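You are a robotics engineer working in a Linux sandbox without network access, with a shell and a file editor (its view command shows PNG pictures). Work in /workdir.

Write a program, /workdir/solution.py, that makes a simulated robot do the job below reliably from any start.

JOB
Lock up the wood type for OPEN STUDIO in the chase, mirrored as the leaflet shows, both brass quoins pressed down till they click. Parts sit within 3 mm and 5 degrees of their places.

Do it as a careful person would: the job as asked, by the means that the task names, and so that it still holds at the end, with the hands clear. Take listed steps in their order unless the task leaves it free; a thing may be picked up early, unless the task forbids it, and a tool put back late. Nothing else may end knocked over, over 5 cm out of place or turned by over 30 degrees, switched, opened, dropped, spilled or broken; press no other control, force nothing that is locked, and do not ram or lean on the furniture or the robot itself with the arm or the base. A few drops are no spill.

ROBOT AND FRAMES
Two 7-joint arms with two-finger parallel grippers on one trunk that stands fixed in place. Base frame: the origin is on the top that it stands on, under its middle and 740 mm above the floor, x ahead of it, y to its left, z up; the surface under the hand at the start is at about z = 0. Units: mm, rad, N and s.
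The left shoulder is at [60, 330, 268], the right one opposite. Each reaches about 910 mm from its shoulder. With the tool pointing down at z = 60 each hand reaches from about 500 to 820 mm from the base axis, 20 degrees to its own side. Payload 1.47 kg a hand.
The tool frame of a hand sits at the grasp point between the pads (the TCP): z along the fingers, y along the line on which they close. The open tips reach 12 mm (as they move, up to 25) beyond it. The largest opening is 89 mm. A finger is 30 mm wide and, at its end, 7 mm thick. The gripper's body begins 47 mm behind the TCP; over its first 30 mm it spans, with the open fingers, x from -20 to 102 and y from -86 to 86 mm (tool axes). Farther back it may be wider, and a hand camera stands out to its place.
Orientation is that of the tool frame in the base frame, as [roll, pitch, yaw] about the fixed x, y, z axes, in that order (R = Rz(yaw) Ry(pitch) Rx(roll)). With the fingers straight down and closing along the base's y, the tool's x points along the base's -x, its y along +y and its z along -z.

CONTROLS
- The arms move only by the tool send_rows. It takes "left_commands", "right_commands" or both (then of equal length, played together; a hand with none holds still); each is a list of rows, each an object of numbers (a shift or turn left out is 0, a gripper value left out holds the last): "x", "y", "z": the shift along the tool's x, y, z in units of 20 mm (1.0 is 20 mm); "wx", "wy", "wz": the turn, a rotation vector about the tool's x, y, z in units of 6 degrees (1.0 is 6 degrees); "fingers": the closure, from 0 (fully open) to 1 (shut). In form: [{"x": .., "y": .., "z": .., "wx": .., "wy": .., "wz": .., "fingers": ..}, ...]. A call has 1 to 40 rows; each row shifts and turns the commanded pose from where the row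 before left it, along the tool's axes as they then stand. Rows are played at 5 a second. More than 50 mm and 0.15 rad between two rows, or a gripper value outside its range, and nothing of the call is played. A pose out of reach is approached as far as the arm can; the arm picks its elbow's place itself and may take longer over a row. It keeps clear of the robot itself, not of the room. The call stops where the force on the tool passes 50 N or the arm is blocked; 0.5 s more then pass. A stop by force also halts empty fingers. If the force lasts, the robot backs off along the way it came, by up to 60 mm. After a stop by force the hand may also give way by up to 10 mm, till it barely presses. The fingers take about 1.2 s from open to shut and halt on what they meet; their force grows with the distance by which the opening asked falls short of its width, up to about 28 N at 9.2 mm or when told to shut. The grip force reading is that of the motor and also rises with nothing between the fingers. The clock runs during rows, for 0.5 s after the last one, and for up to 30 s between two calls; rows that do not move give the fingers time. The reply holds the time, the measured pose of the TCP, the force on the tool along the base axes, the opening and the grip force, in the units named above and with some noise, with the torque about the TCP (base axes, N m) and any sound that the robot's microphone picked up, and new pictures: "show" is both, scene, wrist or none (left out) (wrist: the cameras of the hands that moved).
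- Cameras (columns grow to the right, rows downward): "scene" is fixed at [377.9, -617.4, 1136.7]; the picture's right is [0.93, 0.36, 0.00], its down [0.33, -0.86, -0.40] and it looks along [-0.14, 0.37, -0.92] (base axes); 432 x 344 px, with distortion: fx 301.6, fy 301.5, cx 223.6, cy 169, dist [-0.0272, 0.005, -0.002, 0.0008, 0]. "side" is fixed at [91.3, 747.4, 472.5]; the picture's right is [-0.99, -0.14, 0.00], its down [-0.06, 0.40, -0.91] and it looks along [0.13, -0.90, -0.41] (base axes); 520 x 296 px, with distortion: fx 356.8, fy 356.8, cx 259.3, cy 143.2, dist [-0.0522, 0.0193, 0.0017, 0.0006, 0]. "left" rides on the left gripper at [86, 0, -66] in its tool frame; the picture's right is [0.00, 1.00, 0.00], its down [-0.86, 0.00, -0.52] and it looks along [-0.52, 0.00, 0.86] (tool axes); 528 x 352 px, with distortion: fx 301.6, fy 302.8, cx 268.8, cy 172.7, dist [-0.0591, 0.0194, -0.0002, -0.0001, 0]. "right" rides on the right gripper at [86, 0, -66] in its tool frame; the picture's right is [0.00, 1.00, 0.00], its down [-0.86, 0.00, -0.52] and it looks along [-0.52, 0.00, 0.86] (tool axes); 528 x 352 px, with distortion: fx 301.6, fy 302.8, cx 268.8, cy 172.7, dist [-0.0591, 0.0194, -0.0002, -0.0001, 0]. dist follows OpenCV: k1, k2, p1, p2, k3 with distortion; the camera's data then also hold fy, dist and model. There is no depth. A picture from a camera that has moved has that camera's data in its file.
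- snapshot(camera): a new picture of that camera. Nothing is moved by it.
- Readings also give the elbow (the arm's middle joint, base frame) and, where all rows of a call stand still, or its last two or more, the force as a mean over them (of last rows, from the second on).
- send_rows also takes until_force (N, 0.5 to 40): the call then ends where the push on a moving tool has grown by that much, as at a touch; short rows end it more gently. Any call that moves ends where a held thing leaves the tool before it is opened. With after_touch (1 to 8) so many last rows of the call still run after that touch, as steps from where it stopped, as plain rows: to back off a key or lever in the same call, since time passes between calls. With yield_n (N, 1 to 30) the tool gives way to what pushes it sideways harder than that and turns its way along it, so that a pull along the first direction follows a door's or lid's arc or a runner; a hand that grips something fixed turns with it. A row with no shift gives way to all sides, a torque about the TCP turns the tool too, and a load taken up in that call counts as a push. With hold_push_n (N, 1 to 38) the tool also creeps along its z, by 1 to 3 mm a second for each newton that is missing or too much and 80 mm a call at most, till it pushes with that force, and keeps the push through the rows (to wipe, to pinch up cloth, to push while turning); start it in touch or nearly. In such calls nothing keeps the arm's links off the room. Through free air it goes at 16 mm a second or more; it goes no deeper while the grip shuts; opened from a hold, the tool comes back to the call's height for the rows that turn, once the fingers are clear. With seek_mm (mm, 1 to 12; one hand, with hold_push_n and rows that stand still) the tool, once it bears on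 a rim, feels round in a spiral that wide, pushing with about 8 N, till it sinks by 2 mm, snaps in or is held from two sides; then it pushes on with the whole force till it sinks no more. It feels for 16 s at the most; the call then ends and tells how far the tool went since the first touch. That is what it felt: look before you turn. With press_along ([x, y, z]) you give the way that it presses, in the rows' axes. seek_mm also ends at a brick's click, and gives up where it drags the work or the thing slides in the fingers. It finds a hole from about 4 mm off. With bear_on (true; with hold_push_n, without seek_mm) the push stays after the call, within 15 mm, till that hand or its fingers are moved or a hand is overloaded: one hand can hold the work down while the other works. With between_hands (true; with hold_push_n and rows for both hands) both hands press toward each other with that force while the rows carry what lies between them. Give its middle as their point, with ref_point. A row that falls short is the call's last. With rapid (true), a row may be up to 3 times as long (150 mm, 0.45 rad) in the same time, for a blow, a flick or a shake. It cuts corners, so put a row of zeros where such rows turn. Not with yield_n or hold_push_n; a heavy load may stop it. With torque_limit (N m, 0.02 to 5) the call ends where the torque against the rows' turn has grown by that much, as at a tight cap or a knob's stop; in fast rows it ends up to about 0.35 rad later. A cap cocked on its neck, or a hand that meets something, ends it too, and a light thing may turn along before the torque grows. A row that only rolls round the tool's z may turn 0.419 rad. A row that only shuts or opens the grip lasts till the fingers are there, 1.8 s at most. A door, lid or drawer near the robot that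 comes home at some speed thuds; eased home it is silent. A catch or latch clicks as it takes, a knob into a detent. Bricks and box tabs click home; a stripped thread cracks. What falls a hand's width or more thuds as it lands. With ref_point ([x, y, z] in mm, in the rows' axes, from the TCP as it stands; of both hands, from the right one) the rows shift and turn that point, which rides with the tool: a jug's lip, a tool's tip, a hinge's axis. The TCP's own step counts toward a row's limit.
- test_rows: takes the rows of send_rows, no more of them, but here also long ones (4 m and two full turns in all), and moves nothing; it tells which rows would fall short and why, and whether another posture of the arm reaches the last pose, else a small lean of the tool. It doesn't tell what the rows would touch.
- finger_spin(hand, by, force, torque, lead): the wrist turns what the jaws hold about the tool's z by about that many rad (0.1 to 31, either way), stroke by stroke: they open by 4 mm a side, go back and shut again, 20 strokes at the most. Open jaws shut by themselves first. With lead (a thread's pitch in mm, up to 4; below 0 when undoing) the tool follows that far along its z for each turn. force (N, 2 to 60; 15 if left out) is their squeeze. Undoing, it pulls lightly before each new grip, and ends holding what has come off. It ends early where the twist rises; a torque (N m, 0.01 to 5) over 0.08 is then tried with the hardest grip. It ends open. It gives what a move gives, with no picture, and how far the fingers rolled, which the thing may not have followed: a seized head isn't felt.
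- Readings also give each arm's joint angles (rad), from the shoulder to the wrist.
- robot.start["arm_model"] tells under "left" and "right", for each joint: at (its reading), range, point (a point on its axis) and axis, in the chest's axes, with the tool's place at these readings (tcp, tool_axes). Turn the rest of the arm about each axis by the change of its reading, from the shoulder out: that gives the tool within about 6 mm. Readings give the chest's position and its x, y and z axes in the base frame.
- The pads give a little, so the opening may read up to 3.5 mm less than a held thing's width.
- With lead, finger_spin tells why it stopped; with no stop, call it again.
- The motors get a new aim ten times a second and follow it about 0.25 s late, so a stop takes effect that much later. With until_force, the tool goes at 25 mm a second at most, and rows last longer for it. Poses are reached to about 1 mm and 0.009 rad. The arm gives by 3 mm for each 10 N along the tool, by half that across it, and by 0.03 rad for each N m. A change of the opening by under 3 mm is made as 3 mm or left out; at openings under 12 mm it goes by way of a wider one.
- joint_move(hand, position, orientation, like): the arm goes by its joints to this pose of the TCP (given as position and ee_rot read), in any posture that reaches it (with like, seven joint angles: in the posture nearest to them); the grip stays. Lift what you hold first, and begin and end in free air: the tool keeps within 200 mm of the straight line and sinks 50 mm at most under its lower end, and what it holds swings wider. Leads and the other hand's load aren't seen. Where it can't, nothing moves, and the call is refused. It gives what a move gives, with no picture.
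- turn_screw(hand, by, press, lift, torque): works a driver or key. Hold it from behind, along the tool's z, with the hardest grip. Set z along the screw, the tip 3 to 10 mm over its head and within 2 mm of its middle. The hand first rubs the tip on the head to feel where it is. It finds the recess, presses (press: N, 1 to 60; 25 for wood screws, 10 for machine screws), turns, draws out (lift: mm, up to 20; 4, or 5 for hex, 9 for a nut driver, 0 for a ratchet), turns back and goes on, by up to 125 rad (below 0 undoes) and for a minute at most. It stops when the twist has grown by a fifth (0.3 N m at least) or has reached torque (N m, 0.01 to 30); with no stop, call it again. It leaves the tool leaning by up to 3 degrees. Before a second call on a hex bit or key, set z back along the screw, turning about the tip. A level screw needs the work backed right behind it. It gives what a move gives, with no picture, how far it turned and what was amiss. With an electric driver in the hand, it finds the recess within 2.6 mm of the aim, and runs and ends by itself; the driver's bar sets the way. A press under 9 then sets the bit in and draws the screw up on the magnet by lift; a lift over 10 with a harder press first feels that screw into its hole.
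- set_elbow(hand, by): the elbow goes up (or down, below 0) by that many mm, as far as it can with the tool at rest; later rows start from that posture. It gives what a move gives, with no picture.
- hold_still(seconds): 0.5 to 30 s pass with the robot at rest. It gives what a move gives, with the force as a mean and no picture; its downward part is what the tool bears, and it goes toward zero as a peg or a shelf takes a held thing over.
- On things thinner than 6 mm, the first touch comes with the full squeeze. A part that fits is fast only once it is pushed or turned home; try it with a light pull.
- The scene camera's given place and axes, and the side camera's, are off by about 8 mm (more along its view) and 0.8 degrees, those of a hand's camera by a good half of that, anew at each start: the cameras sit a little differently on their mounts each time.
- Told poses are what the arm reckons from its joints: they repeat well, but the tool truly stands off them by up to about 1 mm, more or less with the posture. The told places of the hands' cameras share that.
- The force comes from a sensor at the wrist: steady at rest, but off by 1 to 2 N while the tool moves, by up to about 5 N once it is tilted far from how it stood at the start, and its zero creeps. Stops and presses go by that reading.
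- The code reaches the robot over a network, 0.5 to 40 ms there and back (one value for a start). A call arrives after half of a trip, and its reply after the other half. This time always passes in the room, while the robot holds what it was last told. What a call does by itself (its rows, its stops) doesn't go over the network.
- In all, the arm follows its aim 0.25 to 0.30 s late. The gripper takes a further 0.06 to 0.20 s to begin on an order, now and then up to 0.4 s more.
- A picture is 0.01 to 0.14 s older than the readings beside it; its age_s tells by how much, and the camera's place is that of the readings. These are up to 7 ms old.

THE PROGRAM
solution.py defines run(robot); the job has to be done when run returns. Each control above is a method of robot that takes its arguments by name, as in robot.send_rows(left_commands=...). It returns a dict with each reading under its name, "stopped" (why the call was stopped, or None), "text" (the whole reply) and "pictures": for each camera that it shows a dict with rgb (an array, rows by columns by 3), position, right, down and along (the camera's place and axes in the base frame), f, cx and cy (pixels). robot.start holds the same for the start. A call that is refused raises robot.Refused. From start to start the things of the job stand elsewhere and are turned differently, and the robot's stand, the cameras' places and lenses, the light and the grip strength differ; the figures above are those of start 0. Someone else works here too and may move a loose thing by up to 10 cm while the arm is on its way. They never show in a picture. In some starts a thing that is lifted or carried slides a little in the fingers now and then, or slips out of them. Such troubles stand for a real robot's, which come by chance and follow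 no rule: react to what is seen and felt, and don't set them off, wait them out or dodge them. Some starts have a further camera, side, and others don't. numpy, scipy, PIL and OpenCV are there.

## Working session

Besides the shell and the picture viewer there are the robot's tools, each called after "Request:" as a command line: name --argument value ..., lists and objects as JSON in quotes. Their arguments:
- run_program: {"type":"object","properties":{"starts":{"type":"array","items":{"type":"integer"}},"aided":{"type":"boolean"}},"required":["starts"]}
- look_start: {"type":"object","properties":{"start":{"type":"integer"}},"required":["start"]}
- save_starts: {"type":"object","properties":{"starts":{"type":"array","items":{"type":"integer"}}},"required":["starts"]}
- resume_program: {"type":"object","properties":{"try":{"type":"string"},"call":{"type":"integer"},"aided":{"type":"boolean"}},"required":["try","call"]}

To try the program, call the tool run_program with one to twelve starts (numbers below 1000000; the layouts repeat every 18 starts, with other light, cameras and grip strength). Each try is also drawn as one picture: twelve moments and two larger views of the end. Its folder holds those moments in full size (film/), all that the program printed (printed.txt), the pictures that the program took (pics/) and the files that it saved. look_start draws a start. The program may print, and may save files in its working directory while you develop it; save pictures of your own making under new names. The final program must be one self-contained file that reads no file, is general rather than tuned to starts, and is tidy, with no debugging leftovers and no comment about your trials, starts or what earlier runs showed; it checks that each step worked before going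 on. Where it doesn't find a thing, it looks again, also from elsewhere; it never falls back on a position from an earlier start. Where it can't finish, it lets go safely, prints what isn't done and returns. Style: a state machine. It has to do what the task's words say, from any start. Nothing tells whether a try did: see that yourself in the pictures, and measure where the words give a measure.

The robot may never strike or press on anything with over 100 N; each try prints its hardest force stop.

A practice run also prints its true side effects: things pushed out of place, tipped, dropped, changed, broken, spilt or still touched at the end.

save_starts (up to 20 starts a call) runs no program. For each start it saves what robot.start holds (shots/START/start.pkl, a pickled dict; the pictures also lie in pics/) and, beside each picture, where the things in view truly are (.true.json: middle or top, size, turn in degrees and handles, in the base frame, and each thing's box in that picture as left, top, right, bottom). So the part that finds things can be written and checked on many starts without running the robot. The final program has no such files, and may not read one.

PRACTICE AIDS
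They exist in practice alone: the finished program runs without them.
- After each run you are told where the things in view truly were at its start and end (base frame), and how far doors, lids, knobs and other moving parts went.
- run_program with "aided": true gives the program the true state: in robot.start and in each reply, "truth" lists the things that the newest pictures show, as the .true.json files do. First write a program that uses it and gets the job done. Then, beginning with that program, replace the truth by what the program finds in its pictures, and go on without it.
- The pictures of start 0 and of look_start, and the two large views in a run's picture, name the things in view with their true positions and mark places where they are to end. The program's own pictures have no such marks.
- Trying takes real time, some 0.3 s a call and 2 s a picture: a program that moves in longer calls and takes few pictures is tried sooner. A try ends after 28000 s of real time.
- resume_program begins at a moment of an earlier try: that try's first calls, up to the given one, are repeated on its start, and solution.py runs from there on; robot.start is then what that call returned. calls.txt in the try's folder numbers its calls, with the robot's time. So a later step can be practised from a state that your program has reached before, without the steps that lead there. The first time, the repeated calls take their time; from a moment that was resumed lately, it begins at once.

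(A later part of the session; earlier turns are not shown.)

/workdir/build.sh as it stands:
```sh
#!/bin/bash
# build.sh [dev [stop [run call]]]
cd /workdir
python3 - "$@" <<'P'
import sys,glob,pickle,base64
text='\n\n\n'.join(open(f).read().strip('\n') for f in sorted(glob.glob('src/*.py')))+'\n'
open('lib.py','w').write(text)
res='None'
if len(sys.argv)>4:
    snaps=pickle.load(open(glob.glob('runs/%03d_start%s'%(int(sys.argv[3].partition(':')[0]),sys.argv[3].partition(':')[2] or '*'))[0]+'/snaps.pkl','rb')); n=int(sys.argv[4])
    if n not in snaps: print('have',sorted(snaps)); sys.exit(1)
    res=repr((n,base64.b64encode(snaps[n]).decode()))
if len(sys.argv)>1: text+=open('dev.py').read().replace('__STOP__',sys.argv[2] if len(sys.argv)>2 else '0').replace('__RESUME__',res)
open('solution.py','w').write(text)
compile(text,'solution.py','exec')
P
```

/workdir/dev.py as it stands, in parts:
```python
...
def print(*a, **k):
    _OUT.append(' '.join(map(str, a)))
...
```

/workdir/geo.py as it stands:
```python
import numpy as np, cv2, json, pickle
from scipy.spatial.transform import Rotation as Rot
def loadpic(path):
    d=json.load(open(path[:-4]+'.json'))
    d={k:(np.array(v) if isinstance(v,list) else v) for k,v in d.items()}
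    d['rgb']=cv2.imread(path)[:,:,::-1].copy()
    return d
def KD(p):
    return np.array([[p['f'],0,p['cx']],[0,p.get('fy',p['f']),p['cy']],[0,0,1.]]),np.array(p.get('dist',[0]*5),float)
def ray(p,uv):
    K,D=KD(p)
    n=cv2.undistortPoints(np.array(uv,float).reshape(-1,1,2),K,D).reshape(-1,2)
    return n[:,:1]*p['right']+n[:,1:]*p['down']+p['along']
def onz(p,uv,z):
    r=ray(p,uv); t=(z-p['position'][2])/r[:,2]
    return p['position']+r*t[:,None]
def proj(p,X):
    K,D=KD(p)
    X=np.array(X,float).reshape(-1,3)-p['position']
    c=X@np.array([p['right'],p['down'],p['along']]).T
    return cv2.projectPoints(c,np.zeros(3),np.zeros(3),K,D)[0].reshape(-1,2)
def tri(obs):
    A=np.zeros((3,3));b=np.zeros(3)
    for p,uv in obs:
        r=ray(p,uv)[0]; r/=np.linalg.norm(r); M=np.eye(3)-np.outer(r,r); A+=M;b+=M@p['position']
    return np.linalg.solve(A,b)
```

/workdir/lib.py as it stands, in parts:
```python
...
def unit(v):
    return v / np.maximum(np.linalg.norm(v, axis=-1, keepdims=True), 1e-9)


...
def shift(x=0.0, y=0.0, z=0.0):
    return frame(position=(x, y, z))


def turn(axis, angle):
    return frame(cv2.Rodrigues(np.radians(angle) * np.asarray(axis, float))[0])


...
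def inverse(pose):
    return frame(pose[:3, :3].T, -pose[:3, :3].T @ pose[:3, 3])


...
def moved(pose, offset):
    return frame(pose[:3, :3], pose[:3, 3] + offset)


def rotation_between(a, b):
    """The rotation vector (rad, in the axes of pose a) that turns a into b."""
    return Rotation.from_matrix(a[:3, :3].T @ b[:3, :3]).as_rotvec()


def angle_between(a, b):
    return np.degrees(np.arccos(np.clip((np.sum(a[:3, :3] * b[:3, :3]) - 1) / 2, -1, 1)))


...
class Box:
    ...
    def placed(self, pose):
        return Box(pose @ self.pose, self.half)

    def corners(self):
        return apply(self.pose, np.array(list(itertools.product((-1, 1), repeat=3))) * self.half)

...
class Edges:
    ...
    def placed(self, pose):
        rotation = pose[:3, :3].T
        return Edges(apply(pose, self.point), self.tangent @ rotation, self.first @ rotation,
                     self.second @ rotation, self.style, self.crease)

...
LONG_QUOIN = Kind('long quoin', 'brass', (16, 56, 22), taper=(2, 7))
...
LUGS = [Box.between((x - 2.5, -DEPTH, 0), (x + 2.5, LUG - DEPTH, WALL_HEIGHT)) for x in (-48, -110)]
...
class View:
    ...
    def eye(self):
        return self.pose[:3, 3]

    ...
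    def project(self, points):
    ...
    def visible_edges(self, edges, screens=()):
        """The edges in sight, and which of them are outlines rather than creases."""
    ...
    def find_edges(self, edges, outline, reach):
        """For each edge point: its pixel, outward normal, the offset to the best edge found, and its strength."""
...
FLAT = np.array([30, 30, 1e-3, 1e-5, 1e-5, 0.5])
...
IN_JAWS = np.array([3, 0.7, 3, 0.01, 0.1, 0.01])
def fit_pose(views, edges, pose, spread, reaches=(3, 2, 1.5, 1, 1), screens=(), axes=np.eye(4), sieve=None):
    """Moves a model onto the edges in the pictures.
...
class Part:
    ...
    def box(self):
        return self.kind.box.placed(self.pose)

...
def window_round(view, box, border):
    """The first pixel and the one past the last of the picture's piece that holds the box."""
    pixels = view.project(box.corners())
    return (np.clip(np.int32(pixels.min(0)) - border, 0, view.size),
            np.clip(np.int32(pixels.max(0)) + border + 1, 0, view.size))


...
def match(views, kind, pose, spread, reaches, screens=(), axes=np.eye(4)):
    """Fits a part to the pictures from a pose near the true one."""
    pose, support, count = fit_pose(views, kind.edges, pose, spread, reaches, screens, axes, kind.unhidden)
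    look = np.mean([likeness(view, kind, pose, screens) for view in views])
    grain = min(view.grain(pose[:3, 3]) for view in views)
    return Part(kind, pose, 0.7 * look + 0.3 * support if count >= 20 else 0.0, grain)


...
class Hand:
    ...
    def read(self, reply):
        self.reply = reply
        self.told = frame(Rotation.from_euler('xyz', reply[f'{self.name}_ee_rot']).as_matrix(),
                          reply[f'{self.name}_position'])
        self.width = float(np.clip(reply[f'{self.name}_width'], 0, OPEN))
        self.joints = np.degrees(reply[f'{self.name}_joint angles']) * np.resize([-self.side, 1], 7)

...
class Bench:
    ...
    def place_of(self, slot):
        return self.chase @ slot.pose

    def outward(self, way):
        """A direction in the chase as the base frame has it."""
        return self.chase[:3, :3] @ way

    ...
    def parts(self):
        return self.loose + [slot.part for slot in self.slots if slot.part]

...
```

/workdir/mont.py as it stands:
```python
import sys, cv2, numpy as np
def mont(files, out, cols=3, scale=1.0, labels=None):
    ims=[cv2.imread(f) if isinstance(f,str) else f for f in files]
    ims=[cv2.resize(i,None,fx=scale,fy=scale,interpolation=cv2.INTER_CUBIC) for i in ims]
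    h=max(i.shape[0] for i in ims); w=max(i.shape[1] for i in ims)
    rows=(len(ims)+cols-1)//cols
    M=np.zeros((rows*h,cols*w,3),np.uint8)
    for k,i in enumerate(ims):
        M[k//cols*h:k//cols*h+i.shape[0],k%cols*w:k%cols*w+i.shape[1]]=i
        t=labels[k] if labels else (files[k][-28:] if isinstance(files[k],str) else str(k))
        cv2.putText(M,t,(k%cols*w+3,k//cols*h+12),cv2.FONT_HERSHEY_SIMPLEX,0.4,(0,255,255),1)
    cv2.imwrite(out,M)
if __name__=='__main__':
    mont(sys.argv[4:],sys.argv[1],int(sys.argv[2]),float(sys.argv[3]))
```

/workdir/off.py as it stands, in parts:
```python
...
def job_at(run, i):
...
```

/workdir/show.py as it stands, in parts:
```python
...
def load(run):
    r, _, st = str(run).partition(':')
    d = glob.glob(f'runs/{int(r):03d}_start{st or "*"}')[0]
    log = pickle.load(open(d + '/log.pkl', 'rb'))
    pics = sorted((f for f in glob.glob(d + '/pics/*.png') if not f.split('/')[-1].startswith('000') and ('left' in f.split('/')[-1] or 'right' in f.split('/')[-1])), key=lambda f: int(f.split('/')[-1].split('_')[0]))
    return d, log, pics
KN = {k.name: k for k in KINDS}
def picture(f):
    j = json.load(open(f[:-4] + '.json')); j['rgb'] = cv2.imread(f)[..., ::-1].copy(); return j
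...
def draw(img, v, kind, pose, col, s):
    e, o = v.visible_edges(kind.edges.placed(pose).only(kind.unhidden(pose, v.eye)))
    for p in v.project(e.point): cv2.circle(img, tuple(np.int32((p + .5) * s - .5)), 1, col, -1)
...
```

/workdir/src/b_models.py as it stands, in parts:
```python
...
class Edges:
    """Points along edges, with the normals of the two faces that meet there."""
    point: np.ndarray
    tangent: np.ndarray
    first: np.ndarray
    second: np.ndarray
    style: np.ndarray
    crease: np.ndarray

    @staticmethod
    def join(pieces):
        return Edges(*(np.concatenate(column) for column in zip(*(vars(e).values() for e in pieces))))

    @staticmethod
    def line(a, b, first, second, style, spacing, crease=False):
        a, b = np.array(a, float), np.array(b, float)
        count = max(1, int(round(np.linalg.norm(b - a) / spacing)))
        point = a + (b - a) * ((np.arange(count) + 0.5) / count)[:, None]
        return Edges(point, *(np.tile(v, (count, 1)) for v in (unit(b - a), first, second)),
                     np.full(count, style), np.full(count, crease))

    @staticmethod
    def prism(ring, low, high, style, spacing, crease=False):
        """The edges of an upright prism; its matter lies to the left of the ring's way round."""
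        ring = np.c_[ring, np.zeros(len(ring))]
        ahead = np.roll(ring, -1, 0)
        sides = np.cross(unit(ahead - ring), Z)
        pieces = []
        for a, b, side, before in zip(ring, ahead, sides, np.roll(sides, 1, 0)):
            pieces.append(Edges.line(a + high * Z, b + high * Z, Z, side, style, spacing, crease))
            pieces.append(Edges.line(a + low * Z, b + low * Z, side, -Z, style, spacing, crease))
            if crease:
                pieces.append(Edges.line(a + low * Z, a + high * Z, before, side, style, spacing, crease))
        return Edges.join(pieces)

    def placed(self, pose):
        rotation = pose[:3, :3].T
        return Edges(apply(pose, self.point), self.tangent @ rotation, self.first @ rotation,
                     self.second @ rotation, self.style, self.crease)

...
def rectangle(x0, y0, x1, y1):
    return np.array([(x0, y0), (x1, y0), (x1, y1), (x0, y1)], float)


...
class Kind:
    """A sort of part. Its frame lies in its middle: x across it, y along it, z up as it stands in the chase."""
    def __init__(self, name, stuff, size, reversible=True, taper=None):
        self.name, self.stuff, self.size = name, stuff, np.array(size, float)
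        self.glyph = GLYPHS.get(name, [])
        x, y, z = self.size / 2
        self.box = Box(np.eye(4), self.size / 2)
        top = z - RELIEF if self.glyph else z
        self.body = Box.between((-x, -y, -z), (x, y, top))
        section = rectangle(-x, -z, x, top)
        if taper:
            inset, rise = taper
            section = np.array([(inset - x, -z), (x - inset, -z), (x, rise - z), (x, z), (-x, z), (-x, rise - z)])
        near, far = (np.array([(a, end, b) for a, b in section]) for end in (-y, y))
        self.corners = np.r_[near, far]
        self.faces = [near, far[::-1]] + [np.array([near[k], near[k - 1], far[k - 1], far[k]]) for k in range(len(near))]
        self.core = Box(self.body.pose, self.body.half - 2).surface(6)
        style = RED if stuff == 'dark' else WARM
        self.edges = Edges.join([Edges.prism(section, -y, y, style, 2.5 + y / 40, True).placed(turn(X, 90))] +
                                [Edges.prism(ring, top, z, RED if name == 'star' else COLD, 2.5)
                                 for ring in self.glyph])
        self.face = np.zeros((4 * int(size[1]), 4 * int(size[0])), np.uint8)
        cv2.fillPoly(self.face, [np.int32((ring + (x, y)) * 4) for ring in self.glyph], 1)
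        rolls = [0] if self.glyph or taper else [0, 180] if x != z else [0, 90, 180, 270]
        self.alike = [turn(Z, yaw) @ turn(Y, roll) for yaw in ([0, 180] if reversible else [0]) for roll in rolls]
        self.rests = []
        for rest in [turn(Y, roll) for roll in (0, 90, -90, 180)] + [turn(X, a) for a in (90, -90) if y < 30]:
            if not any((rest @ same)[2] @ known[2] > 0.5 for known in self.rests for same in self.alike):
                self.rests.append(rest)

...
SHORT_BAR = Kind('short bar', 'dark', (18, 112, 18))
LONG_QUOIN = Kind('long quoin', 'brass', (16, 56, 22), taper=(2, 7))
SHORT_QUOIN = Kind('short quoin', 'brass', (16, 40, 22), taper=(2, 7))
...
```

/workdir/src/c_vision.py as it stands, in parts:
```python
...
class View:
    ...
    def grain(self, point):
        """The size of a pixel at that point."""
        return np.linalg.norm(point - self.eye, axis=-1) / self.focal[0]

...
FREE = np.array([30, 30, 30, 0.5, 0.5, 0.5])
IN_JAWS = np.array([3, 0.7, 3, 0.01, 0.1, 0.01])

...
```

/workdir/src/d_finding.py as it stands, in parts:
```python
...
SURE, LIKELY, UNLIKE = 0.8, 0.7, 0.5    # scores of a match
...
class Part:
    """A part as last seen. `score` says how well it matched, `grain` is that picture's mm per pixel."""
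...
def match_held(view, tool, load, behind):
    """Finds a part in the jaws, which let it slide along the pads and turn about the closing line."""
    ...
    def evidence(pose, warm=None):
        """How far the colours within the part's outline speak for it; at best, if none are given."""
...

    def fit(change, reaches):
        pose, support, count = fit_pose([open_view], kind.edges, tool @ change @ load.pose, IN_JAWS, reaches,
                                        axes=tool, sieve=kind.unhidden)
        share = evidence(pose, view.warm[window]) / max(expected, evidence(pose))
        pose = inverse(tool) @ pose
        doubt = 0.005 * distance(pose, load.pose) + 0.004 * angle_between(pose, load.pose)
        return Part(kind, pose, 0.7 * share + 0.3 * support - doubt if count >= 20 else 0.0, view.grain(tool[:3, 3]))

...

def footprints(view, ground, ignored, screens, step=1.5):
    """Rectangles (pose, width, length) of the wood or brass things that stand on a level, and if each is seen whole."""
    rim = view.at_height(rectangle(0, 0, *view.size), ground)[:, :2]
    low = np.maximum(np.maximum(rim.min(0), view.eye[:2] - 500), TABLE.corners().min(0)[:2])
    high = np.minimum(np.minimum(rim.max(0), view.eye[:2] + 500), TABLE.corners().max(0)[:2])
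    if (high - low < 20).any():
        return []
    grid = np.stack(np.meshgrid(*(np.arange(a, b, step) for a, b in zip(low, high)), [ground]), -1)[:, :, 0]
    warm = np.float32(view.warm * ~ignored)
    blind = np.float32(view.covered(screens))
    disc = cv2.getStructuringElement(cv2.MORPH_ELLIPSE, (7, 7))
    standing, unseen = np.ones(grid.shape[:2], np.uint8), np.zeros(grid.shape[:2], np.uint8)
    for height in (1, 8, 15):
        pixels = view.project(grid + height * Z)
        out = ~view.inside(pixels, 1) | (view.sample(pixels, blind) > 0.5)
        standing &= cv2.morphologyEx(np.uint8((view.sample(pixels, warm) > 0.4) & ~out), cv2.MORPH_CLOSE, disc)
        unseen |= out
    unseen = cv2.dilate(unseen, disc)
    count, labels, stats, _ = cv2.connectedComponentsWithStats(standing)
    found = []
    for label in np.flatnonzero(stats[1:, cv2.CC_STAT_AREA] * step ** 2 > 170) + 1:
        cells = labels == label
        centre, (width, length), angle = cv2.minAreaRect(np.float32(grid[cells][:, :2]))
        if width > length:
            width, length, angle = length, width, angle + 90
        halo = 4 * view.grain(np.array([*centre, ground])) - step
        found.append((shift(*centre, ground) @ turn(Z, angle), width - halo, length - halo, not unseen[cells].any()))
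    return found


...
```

View /workdir/v/show.png

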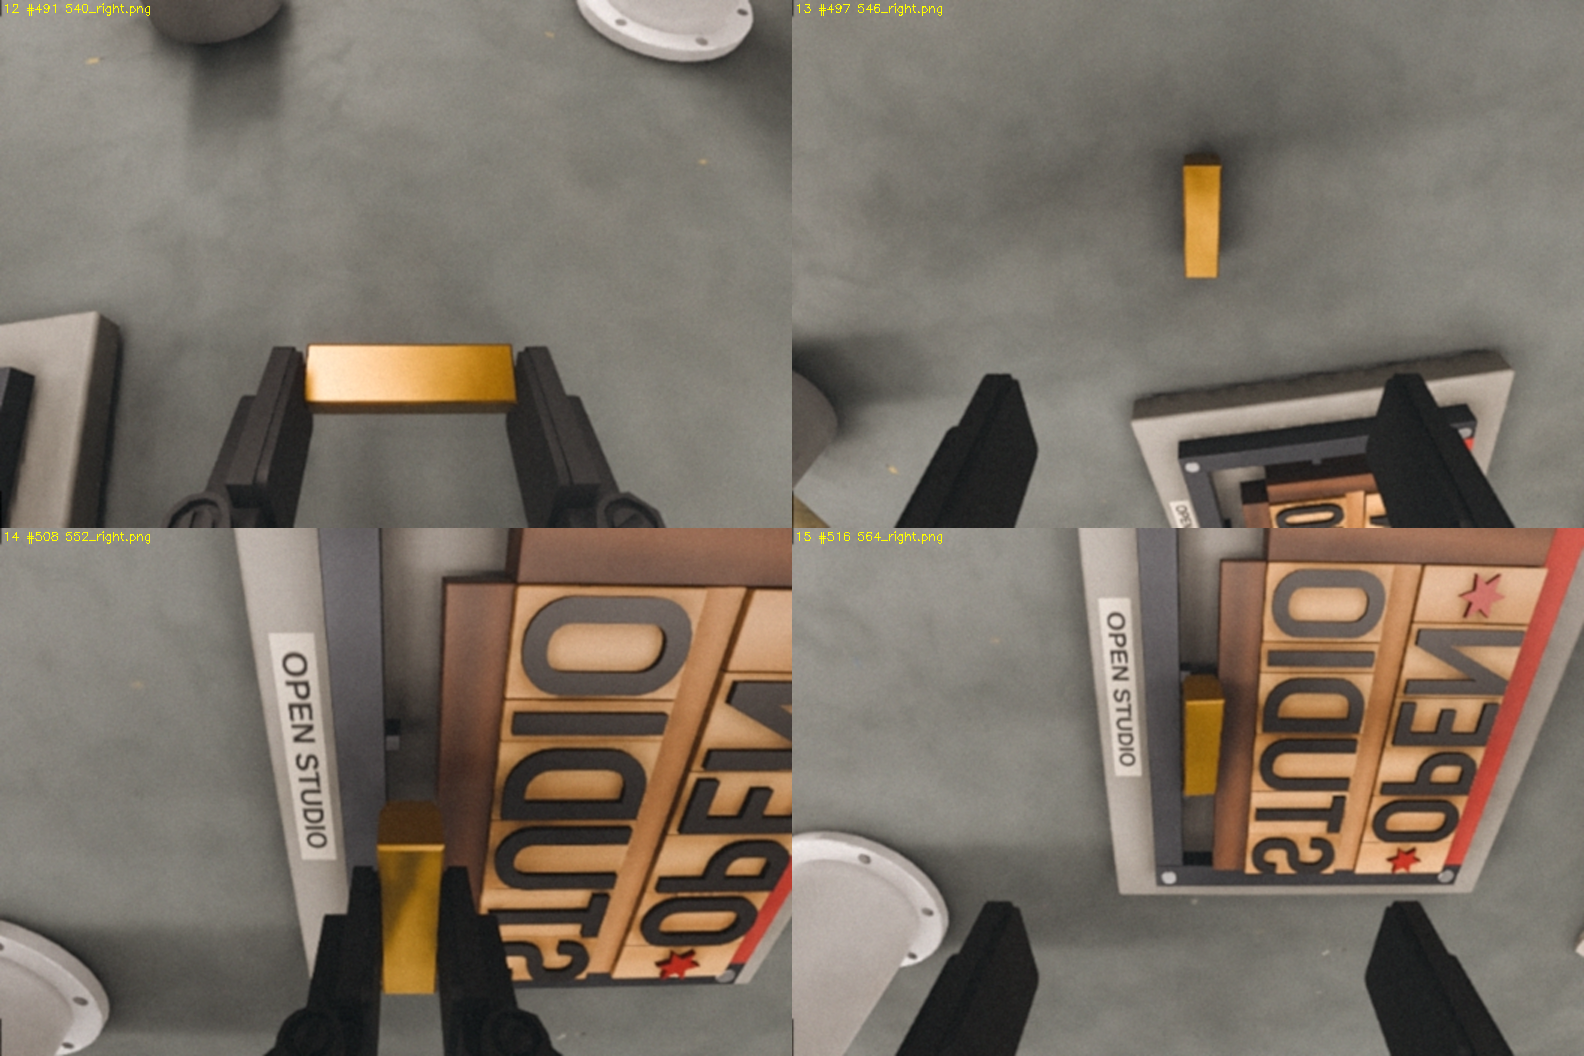

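```bash
cd /workdir && ls runs/015_start3/pics | head -5; sed -i "s|    return d, log, pics|    return d, log, pics[len(pics) - len(log):] if len(pics) == len(log) + 1 else pics|" show.py && cat > t18.py <<'E'
from off import *
ims=[]
j,e,v=job_at('15','n497'); b=j.bench
d,log,pics=load('15')
def crop(img,v,pose,s,k=LONG_QUOIN):
    low,high=window_round(v,k.box.placed(pose),30); return img[low[1]*s:high[1]*s,low[0]*s:high[0]*s]
for i,pose in ((13,e['tool']@e['measured']),(13,e['tool']@e['load'][1])):
    img=cv2.resize(picture(pics[i])['rgb'],None,fx=4,fy=4,interpolation=cv2.INTER_CUBIC); draw(img,v,LONG_QUOIN,pose,(255,0,255),4); ims.append(crop(img,v,e['tool']@e['measured'],4))
for n in ('n508','n596'):
    j,e,v=job_at('15',n); b=j.bench; i=next(k for k,x in enumerate(log) if x['n']>=int(n[1:]))
    pl=b.place_of(b.slots[15])
    best=max((match([v],LONG_QUOIN,moved(pl,z*Z+b.outward(x*X)),np.array([5,3,5,.1,.1,.05]),(5,4,3,2,1.5,1),[]) for z in (0,6,12) for x in (-4,0,4)),key=lambda p:p.score)
    print(best.score,(best.middle-pl[:3,3])@b.chase[:3,:3],np.degrees(rotation_between(pl,best.pose)))
    img=cv2.resize(picture(pics[i])['rgb'],None,fx=6,fy=6,interpolation=cv2.INTER_CUBIC); ims.append(crop(img.copy(),v,pl,6)); draw(img,v,LONG_QUOIN,best.pose,(255,0,255),6)
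    for l in LUGS:
        for p in v.project(l.placed(b.chase).corners()): cv2.circle(img,tuple(np.int32((p+.5)*6)),2,(0,255,0),-1)
    ims.append(crop(img,v,pl,6))
ims=ims[:4]
H=max(i.shape[0] for i in ims)
cv2.imwrite('v/show.png',np.hstack([np.pad(i,((0,H-i.shape[0]),(0,6),(0,0))) for i in ims])[...,::-1])
E
OMP_NUM_THREADS=1 python3 t18.py
```

```text
456_right.json
456_right.png
458_right.json
458_right.png
464_right.json
0.9197216271548023 [ 0.1  0.9 -1.1] [11.3  1.8 -1.4]
0.9253598636636023 [ 0.2  1.6 -2. ] [11.6  1.2 -1.6]
```

View /workdir/v/show.png

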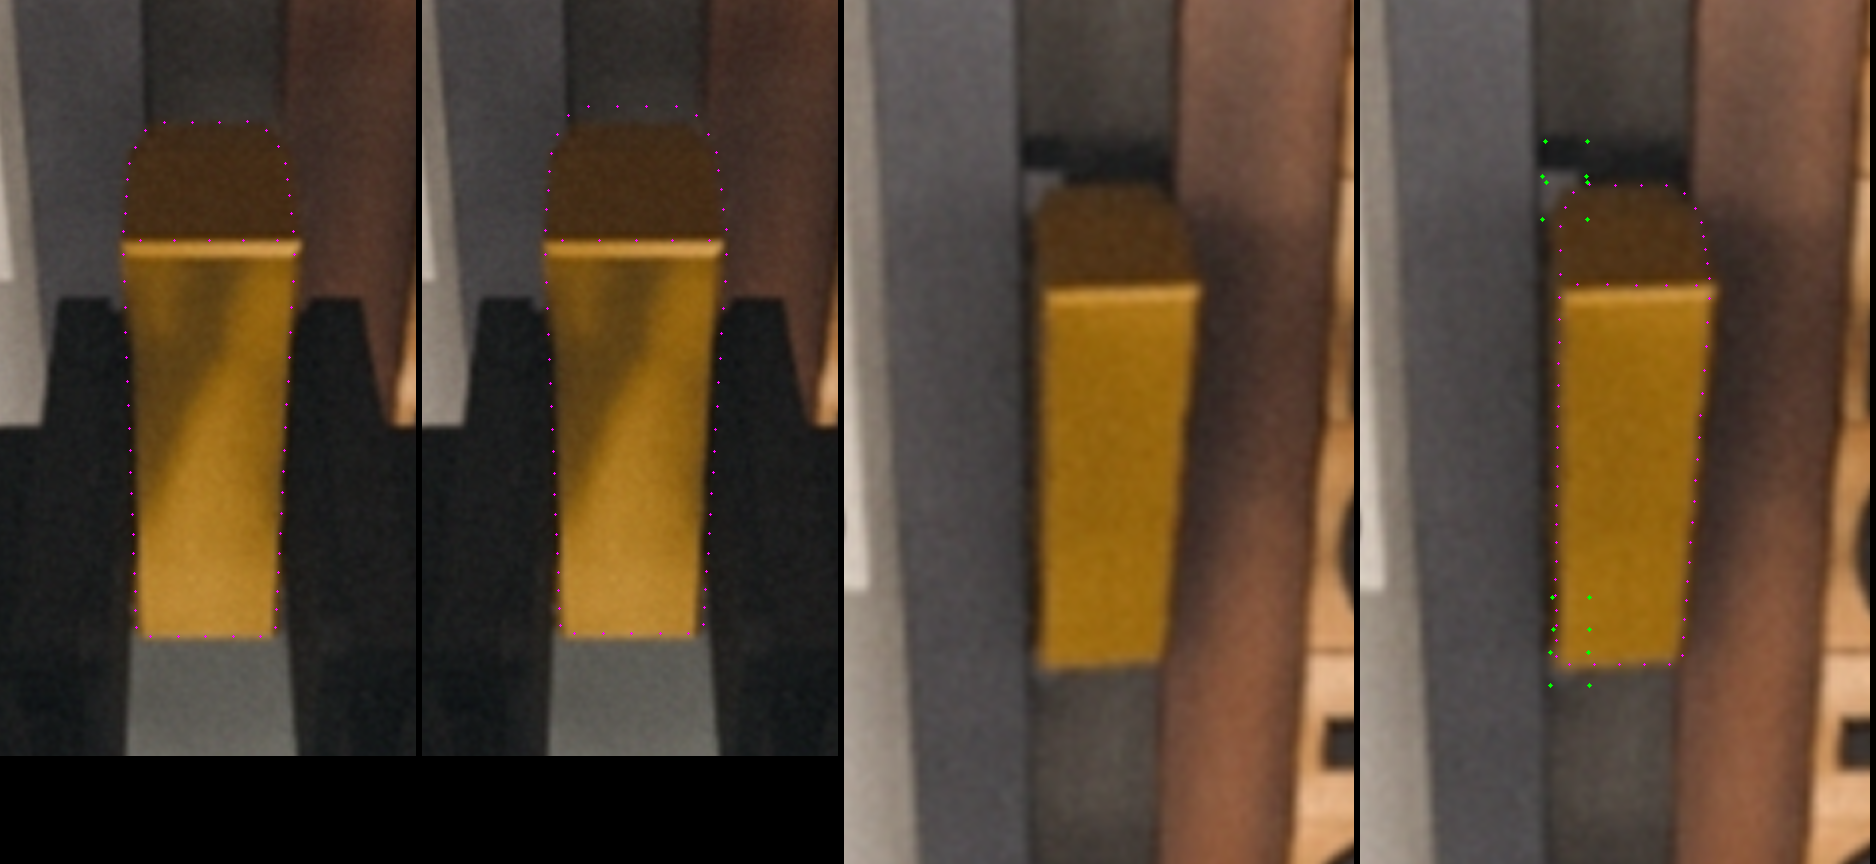

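```bash
cd /workdir && cat > t19.py <<'E'
from off import *
ims=[]
d,log,pics=load('15')
for i in (8,9,10,11,12):
    j,e,v=job_at('15',i)
    nxt=log[i]
    if e['load']: pose=e['tool']@e['load'][1]
    else:
        p=next(p for p in j.bench.loose if p.kind is LONG_QUOIN); pose=match([v],p.kind,p.pose,FLAT,(5,4,3,2,1)).pose
    low,high=window_round(v,LONG_QUOIN.box.placed(pose),12); s=5 if e['load'] else 7
    img=cv2.resize(picture(pics[i])['rgb'],None,fx=s,fy=s,interpolation=cv2.INTER_CUBIC); img=np.uint8(255*(img/255)**0.7); draw(img,v,LONG_QUOIN,pose,(255,0,255),s)
    ims.append(np.ascontiguousarray(img[low[1]*s:high[1]*s,low[0]*s:high[0]*s,::-1]))
H=max(i.shape[0] for i in ims)
cv2.imwrite('v/show.png',np.hstack([np.pad(i,((0,H-i.shape[0]),(0,6),(0,0))) for i in ims[:1]+ims[2:3]+ims[4:]]))
cv2.imwrite('v/show2.png',np.hstack([np.pad(i,((0,H-i.shape[0]),(0,6),(0,0))) for i in (ims[1],ims[3])]))
E
OMP_NUM_THREADS=1 python3 t19.py; grep -h -A12 '"short quoin"' shots/0/pics/000_scene.true.json | tr -d ' \n' | cut -c1-300
```

```text
{"time_s":0.0,"things":[{"name":"starblock","centre":[388.0,36.0,12.0],"size":[22.0,50.0,23.0],"yaw":-61.0,"tilt":0,"foot_top_z":[0.0,23.0],"box":[274,145,288,152]},{"name":"letteroblock","centre":[114.0,-471.0,12.0],"size":[30.0,50.0,23.0],"yaw":-114.0,"tilt":0,"foot_top_z":[0.0,23.0],"box":[165,22
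```

View /workdir/v/show.png

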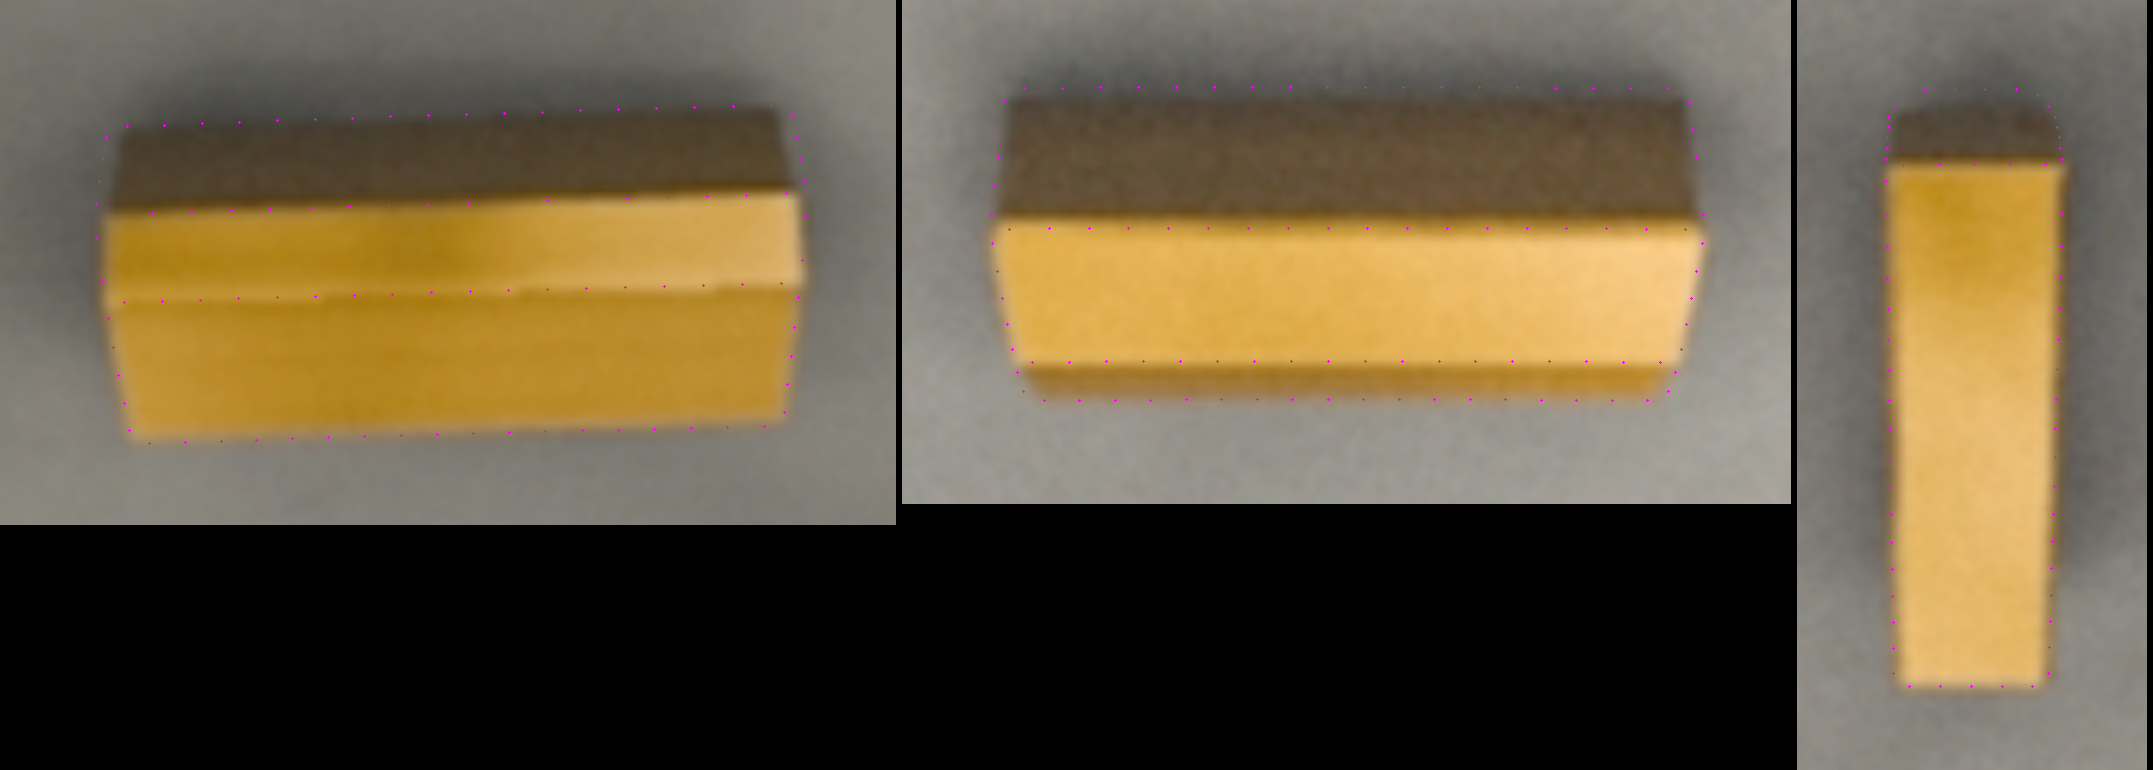

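View /workdir/v/show2.png

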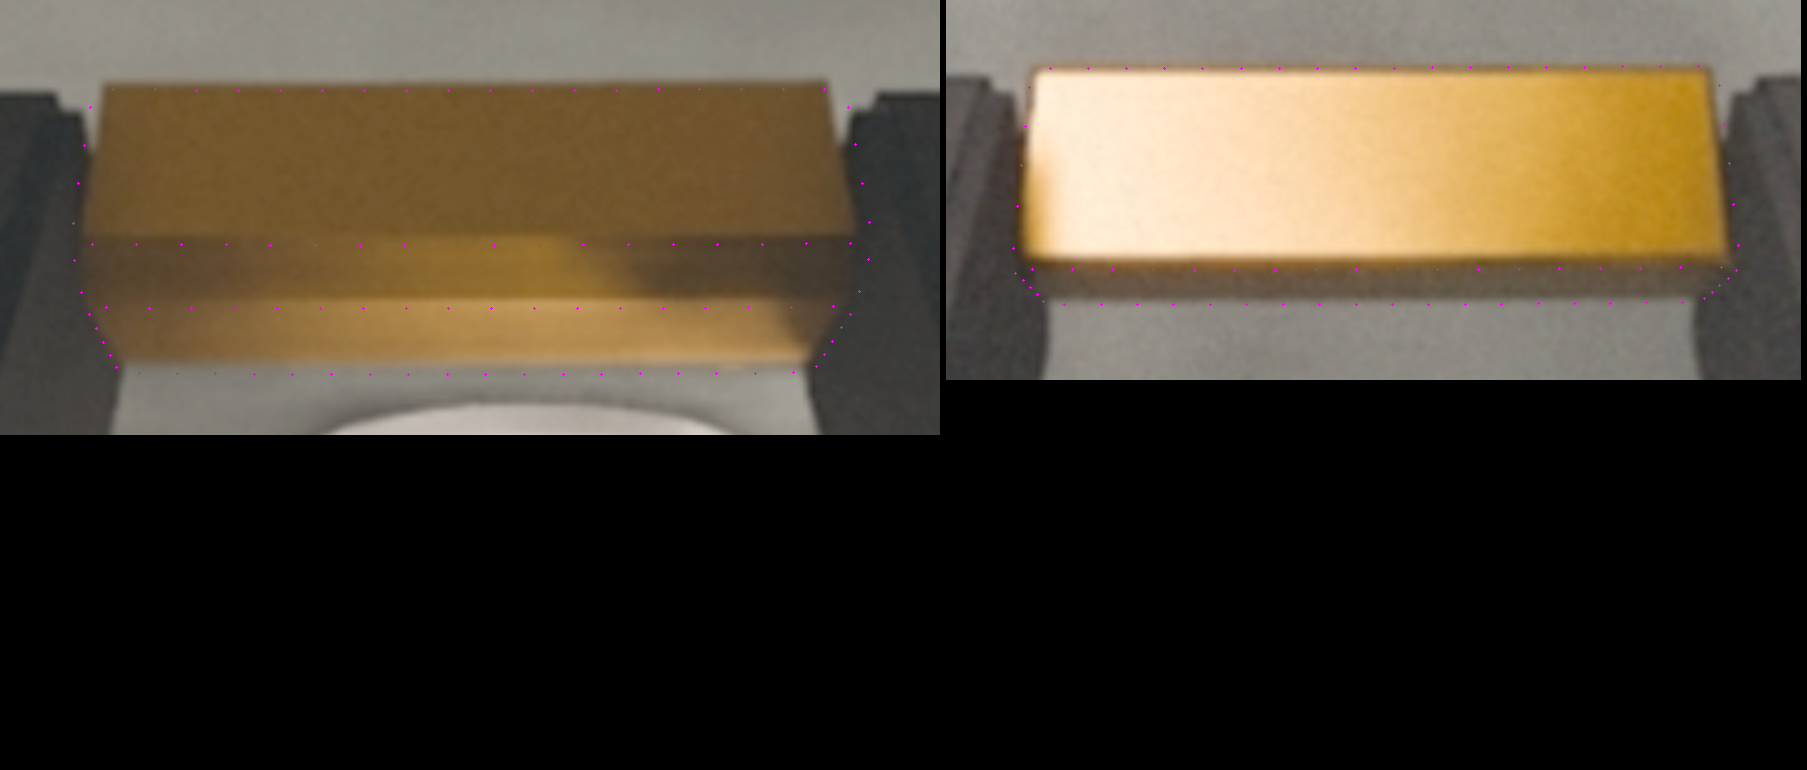

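```bash
cd /workdir && python3 - <<'E'
p='src/b_models.py'; s=open(p).read()
a=s.index("        section = rectangle(-x, -z, x, top)")
b=s.index("        self.core = ")
s=s[:a]+'''        aside, ahead, rise = taper or (0, 0, 0)
        levels = [(x - aside, y - ahead, -z)] + [(x, y, rise - z)] * bool(taper) + [(x, y, top)]
        rings = np.array([np.c_[rectangle(-a, -b, a, b), np.full(4, height)] for a, b, height in levels])
        self.corners = rings.reshape(-1, 3)
        self.faces = [rings[0, ::-1], rings[-1]] + [np.array([low[k - 1], low[k], high[k], high[k - 1]])
                                                    for low, high in zip(rings, rings[1:]) for k in range(4)]
'''+s[b:]
s=s.replace("""[Edges.prism(section, -y, y, style, 2.5 + y / 40, True).placed(turn(X, 90))] +""","""[Edges.solid(self.faces, style, 2.5 + y / 40)] +""")
a=s.index("    @staticmethod\n    def prism")
b=s.index("    def placed(self, pose):\n        rotation")
s=s[:a]+'''    @staticmethod
    def prism(ring, low, high, style, spacing):
        """The level edges of an upright prism; its matter lies to the left of the ring's way round."""
        ring = np.c_[ring, np.zeros(len(ring))]
        pieces = []
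        for a, b in zip(ring, np.roll(ring, -1, 0)):
            side = np.cross(unit(b - a), Z)
            pieces.append(Edges.line(a + high * Z, b + high * Z, Z, side, style, spacing))
            pieces.append(Edges.line(a + low * Z, b + low * Z, side, -Z, style, spacing))
        return Edges.join(pieces)

    @staticmethod
    def solid(faces, style, spacing):
        """The edges of a solid whose faces run counterclockwise, seen from outside."""
        sides = {(tuple(a), tuple(b)): unit(np.cross(face[1] - face[0], face[2] - face[1]))
                 for face in faces for a, b in zip(face, np.roll(face, -1, 0))}
        return Edges.join([Edges.line(a, b, normal, sides[b, a], style, spacing, True)
                           for (a, b), normal in sides.items() if a < b])

'''+s[b:]
s=s.replace("taper=(2, 7)","taper=(2, 2, 7)")
open(p,'w').write(s)
E
./build.sh dev 0; cat > t20.py <<'E'
from off import *
d,log,pics=load('15')
data=[]
for i in (8,9,10,11,12,13,14,25):
    j,e,v=job_at('15',i)
    if e['load']:
        v.screens=[]; data.append((v,e['tool']@e['load'][1],IN_JAWS*(1,1,1,1,.2,1),e['tool']))
    elif i<14:
        p=next(p for p in j.bench.loose if p.kind is LONG_QUOIN); data.append((v,match([v],p.kind,p.pose,FLAT,(5,4,3,2,1)).pose,FLAT,np.eye(4)))
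def cost(x,show=False):
    k=Kind('q','brass',x[:3],taper=tuple(x[3:])); tot=[]
    for v,pose,sp,ax in data:
        p,s,c=fit_pose([v],k.edges,pose,sp,(4,3,2,1.5,1,1),axes=ax)
        seen,outl=v.visible_edges(k.edges.placed(p)); px,n,off,st=v.find_edges(seen,outl,1.5)
        tot.append(np.average(np.minimum(off**2,1.5),weights=st+.01))
        if show: print(round(s,2),c,round(tot[-1],2),(inverse(ax)@p-inverse(ax)@pose)[:3,3],np.degrees(rotation_between(pose,p)))
    return np.mean(tot)
from scipy.optimize import minimize
x0=np.array([16,56,22,2,2,7.]); print(cost(x0,True))
r=minimize(lambda y:cost(np.r_[16,56,y]),x0[2:],method='Nelder-Mead',options=dict(initial_simplex=x0[2:]+np.r_[np.zeros((1,4)),np.eye(4)*.6],maxfev=120)); print(r.x.round(2).tolist(),cost(np.r_[16,56,r.x],True))
r=minimize(cost,np.r_[16,56,r.x],method='Nelder-Mead',options=dict(initial_simplex=np.r_[16,56,r.x]+np.r_[np.zeros((1,6)),np.eye(6)*.4],maxfev=160)); print(r.x.round(2).tolist(),cost(r.x,True))
E
OMP_NUM_THREADS=1 python3 t20.py; python3 -c "
import json
for x in json.load(open('shots/0/pics/000_scene.true.json'))['things']:
    if 'block' not in x['name']: print(x)"
```

```text
0.66 92 0.36 [-0.  0. -0.] [0. 0. 0.]
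0.68 92 0.22 [-0.  -0.3  1. ] [-0.1  0.4 -0.1]
0.64 94 0.51 [-0.1  0.1 -0. ] [-0.1 -0.  -0. ]
0.6 74 0.48 [-2.7 -0.1  2.7] [-0.  -0.1  0. ]
0.83 64 0.17 [-0.  0. -0.] [-0.  -0.   0.1]
0.54 69 0.67 [-2.  -0.4  1.6] [ 1.3  0.1 -0.2]
0.40141295667598226
0.72 92 0.24 [ 0.  -0.1  0. ] [-0.1  0.  -0. ]
0.66 97 0.21 [ 0.1 -0.3  0.9] [-0.1 -0.2 -0. ]
0.72 94 0.37 [ 0.2 -0.3 -0. ] [ 0. -0. -0.]
0.59 74 0.47 [-2.4 -0.1  2.4] [-0.   0.3  0. ]
0.82 61 0.19 [-0.  -0.1 -0. ] [-0.  -0.   0.1]
0.55 69 0.57 [-2.4 -0.4  1.6] [ 1.6  0.1 -0.3]
[21.41, 1.99, 2.64, 7.01] 0.3418324052595432
0.72 90 0.24 [ 0. -0.  0.] [-0.  0. -0.]
0.68 96 0.29 [ 2.8 -0.1 -1.8] [-0.1  0.5 -0.1]
0.73 92 0.41 [ 0.2 -0.2 -0. ] [ 0.  0. -0.]
0.7 72 0.15 [-2.2 -0.3  2.1] [-0.   2.4 -0. ]
0.9 59 0.07 [0. 0. 0.] [-0.  -0.   0.2]
0.65 67 0.43 [-1.2 -0.4  0.6] [ 0.8 -0.  -0.1]
[15.42, 56.28, 21.46, 1.94, 2.93, 7.06] 0.26615104012012175
{'name': 'thin reglet', 'centre': [178.0, 248.0, 6.0], 'size': [158.0, 12.0, 18.0], 'yaw': -13.0, 'tilt': 90, 'foot_top_z': [0.0, 12.0], 'box': [235, 87, 261, 104]}
{'name': 'long spacing bar', 'centre': [279.0, -486.0, 9.0], 'size': [158.0, 18.0, 18.0], 'yaw': -82.0, 'tilt': 0, 'foot_top_z': [0.0, 18.0], 'box': [203, 235, 219, 280]}
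{'name': 'short spacing bar', 'centre': [486.0, 70.0, 9.0], 'size': [112.0, 18.0, 18.0], 'yaw': 94.0, 'tilt': 0, 'foot_top_z': [0.0, 18.0], 'box': [300, 137, 310, 162]}
{'name': 'short quoin', 'centre': [380.0, -603.0, 8.0], 'size': [16.0, 40.0, 22.0], 'yaw': -53.0, 'tilt': 90, 'foot_top_z': [0.0, 16.0], 'box': [219, 296, 231, 305]}
```

```bash
cd /workdir && cat t11.py | head -30; python3 - <<'E'
p='src/b_models.py'; s=open(p).read()
s=s.replace("taper=(2, 2, 7)","taper=(2, 2.6, 7)")
open(p,'w').write(s)
p='src/c_vision.py'; s=open(p).read()
s=s.replace("IN_JAWS = np.array([3, 0.7, 3, 0.01, 0.1, 0.01])","SAGGING = np.array([0.1, 0.7, 3, 0.01, 0.1, 0.01])\nSLIDING = np.array([3, 0.7, 3, 0.01, 0.1, 0.01])")
open(p,'w').write(s)
p='src/d_finding.py'; s=open(p).read()
a=s.index("    def fit(change, reaches):")
b=s.index("def footprints")
s=s[:a]+'''    def fit(change, spread, reaches):
        pose, support, count = fit_pose([open_view], kind.edges, tool @ change @ load.pose, spread, reaches,
                                        axes=tool, sieve=kind.unhidden)
        share = evidence(pose, view.warm[window]) / max(expected, evidence(pose))
        pose = inverse(tool) @ pose
        doubt = np.abs(pose - load.pose)[:3, 3] @ (0.02, 0, 0.005) + 0.004 * angle_between(pose, load.pose)
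        return Part(kind, pose, 0.7 * share + 0.3 * support - doubt if count >= 20 else 0.0, view.grain(tool[:3, 3]))

    expected = evidence(tool @ load.pose)
    best = fit(np.eye(4), SAGGING, (3, 2, 1.5, 1, 1))
    for x, z, angle in itertools.product((0, 5, -5), (0, 4, 8), (0, 12, -12, 28, -28)):
        if best.score < SURE:
            other = fit(shift(x, 0, z) @ turn(Y, angle), SLIDING if x else SAGGING, (6, 4, 3, 2, 1.5, 1))
            best = max(best, other, key=lambda part: part.score)
    return best


'''+s[b:]
open(p,'w').write(s)
E
./build.sh dev 0; cat > t21.py <<'E'
from off import *
import time
for run in sys.argv[1:]:
    d,log,pics=load(run)
    for i,e in enumerate(log):
        if not e['load'] or 'measured' not in e: continue
        j,e,v=job_at(run,i); ld=Part(KN[e['load'][0]],e['load'][1]); t=time.time()
        f=match_held(v,e['tool'],ld,[p.body for p in j.bench.parts()])
        rv=lambda p:np.degrees(Rotation.from_matrix(p[:3,:3]@ld.pose[:3,:3].T).as_rotvec())[1].round(1)
        print(run,i,e['n'],ld.kind.name,'old',(e['measured']-ld.pose)[:3,3],rv(e['measured']),'new',(f.pose-ld.pose)[:3,3],rv(f.pose),'%.2f'%f.score,'%.1fs'%(time.time()-t))
E
OMP_NUM_THREADS=1 python3 t21.py 14:0 15 & OMP_NUM_THREADS=1 python3 t21.py 14:3 > v/o3.txt; wait; cat v/o3.txt
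```

```text
from show import *
import time
np.set_printoptions(precision=1, suppress=True)
seen=set()
for run in sys.argv[1:]:
  d,log,pics=load(run)
  for i,e in enumerate(log):
    if not e['load']: continue
    v=view_of(e,pics[i]); tool=e['tool']; op=e['width']+2
    kind,lp=KN[e['load'][0]],e['load'][1]
    behind=[KN[n].body.placed(p) for n,p,_,_ in e['loose']]+[s.kind.body.placed(x[0]) for s,x in zip(forme(),e['slots']) if x]
    out=[]
    for ch in (np.eye(4),shift(0,0,-4),shift(3,0,-3)@turn(Y,10),shift(-4,0,-6)@turn(Y,-20)):
        f=match_held(v,tool,Part(kind,ch@lp),behind); p=f.pose
        out.append('%.2f(%.1f,%.1f,%.0f)'%(f.score,*(p-lp)[[0,2],3],np.degrees(Rotation.from_matrix(p[:3,:3]@lp[:3,:3].T).as_rotvec())[1]))
    print(run,i,kind.name,*out)
14:0 9 30 star old [-1.  -0.1  0.7] 1.5 new [ 0.  -0.  -0.1] 1.5 0.88 0.0s
14:0 12 51 O old [-0.3  0.   0.2] -0.5 new [-0.1  0.  -0. ] -0.3 0.73 0.8s
14:0 14 63 O old [0.1 0.1 0.4] -0.0 new [0.  0.1 0.4] -0.2 0.74 0.9s
14:0 18 86 P old [-1.2  0.   0.9] -0.8 new [-0.   0.1  0.1] 0.6 0.79 0.7s
14:0 20 98 P old [-0.1 -0.1  0.4] 0.6 new [ 0.  -0.1  0.3] 0.5 0.81 0.0s
14:0 23 119 E old [-0.3  0.1  0.1] -0.2 new [-0.   0.2 -0.1] -0.1 0.70 0.7s
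14:0 25 131 E old [-0.6 -0.  -0.1] 0.1 new [-0.6  0.  -0.1] 0.1 0.75 0.8s
14:0 28 152 N old [-0.5 -0.1  0.6] -0.2 new [-0.   0.   0.2] 0.0 0.75 0.9s
14:0 31 173 star old [-1.4 -0.   1.4] 0.8 new [-0.   0.1  0.3] 0.9 0.84 0.0s
14:0 34 210 reglet old [ 2.9  0.1 13.8] 11.2 new [ 2.4  0.1 14.1] 11.0 0.52 0.4s
14:0 36 222 reglet old [-2.4  0.   3.4] -0.6 new [-1.5  0.1  4.7] 1.5 0.78 0.4s
14:0 38 234 reglet old [ 0.3 -0.2 -1. ] -0.7 new [ 0.  -0.2 -0.7] -0.8 0.66 0.4s
15 1 413 long bar old [ 0.9 -0.2  2.4] 0.2 new [ 0.9 -0.2  2.3] 0.2 0.64 0.5s
15 5 442 short bar old [-0.6 -0.3  1.4] -0.4 new [-0.5 -0.3  1.3] -0.4 0.76 0.5s
15 9 469 long quoin old [-0.2 -0.3  1.2] 0.3 new [-0.  -0.3  1. ] 0.5 0.88 0.0s
15 11 485 long quoin old [-2.6 -0.2  2.6] 0.2 new [-0.  -0.8  0.6] -2.5 0.68 0.6s
15 13 497 long quoin old [-4.7 -0.4  3.8] -2.9 new [ 0.  -0.1  0.5] -2.6 0.82 0.0s
14:3 9 29 star old [-1.  -0.3 -0.1] 1.2 new [ 0.  -0.3 -0.9] 1.2 0.87 0.0s
14:3 12 50 O old [ 0.2 -0.2  0.1] -2.7 new [ 0.  -0.2  0.3] -3.0 0.77 0.8s
14:3 14 62 O old [ 0.2 -0.2  0.1] 0.0 new [ 0.  -0.2  0.2] -0.0 0.75 0.8s
14:3 17 83 P old [-0.3 -0.5  0.4] -0.9 new [-0.1 -0.4  0.3] -0.6 0.78 0.7s
14:3 19 95 P old [-0.8 -0.2  0.6] -2.5 new [-0.2 -0.3  0.1] -2.7 0.75 0.8s
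14:3 22 116 E old [-0.5 -0.2  0.2] 0.5 new [-0.4 -0.2  0. ] 0.7 0.75 0.8s
14:3 25 137 N old [-1.  -0.3  0.3] -0.0 new [-1.  -0.3  0.3] -0.0 0.73 0.9s
14:3 28 158 star old [-1.2 -0.2  1. ] 0.5 new [-0.  -0.2  0.1] 0.7 0.87 0.0s
14:3 31 182 reglet old [-2.4 -0.   3.8] -0.0 new [-0.  -0.   3.5] 3.0 0.79 0.4s
14:3 33 194 reglet old [-0.9 -0.4 -1.2] -1.9 new [-0.  -0.4 -0.5] -0.4 0.65 0.4s
14:3 34 204 reglet old [-0.   0.   0.3] 0.3 new [0.  0.  0.2] 0.2 0.67 0.4s
14:3 36 216 reglet old [ 1.  -0.2  1.2] -0.0 new [ 0.9 -0.2  1.1] -0.7 0.77 0.5s
14:3 39 243 S old [-0.4 -0.2  0.3] -0.7 new [-0.1 -0.2 -0. ] -1.1 0.77 0.8s
14:3 42 264 T old [-0.7 -0.2  1.2] 2.1 new [ 0.1 -0.2  0.6] 2.3 0.81 0.0s
14:3 44 276 T old [-1.  -0.1  0.2] 0.6 new [-1.  -0.1  0.2] 0.4 0.79 0.7s
14:3 47 297 U old [-0.5 -0.3  0.3] -0.4 new [-0.1 -0.3 -0.2] -0.8 0.74 0.8s
14:3 50 322 D old [-0.5 -0.2  0.4] 0.9 new [-0.5 -0.2  0.4] 1.0 0.75 0.9s
14:3 53 349 I old [-0.  -0.2  0.2] 0.6 new [-0.1 -0.3  0.2] 0.5 0.77 0.7s
14:3 55 361 I old [-0.6 -0.2  1. ] 1.3 new [ 0.  -0.2  0.4] 0.6 0.87 0.0s
14:3 60 392 O old [-0.1 -0.2  0.1] -0.8 new [-0.  -0.2  0.1] -0.3 0.75 0.9s
```

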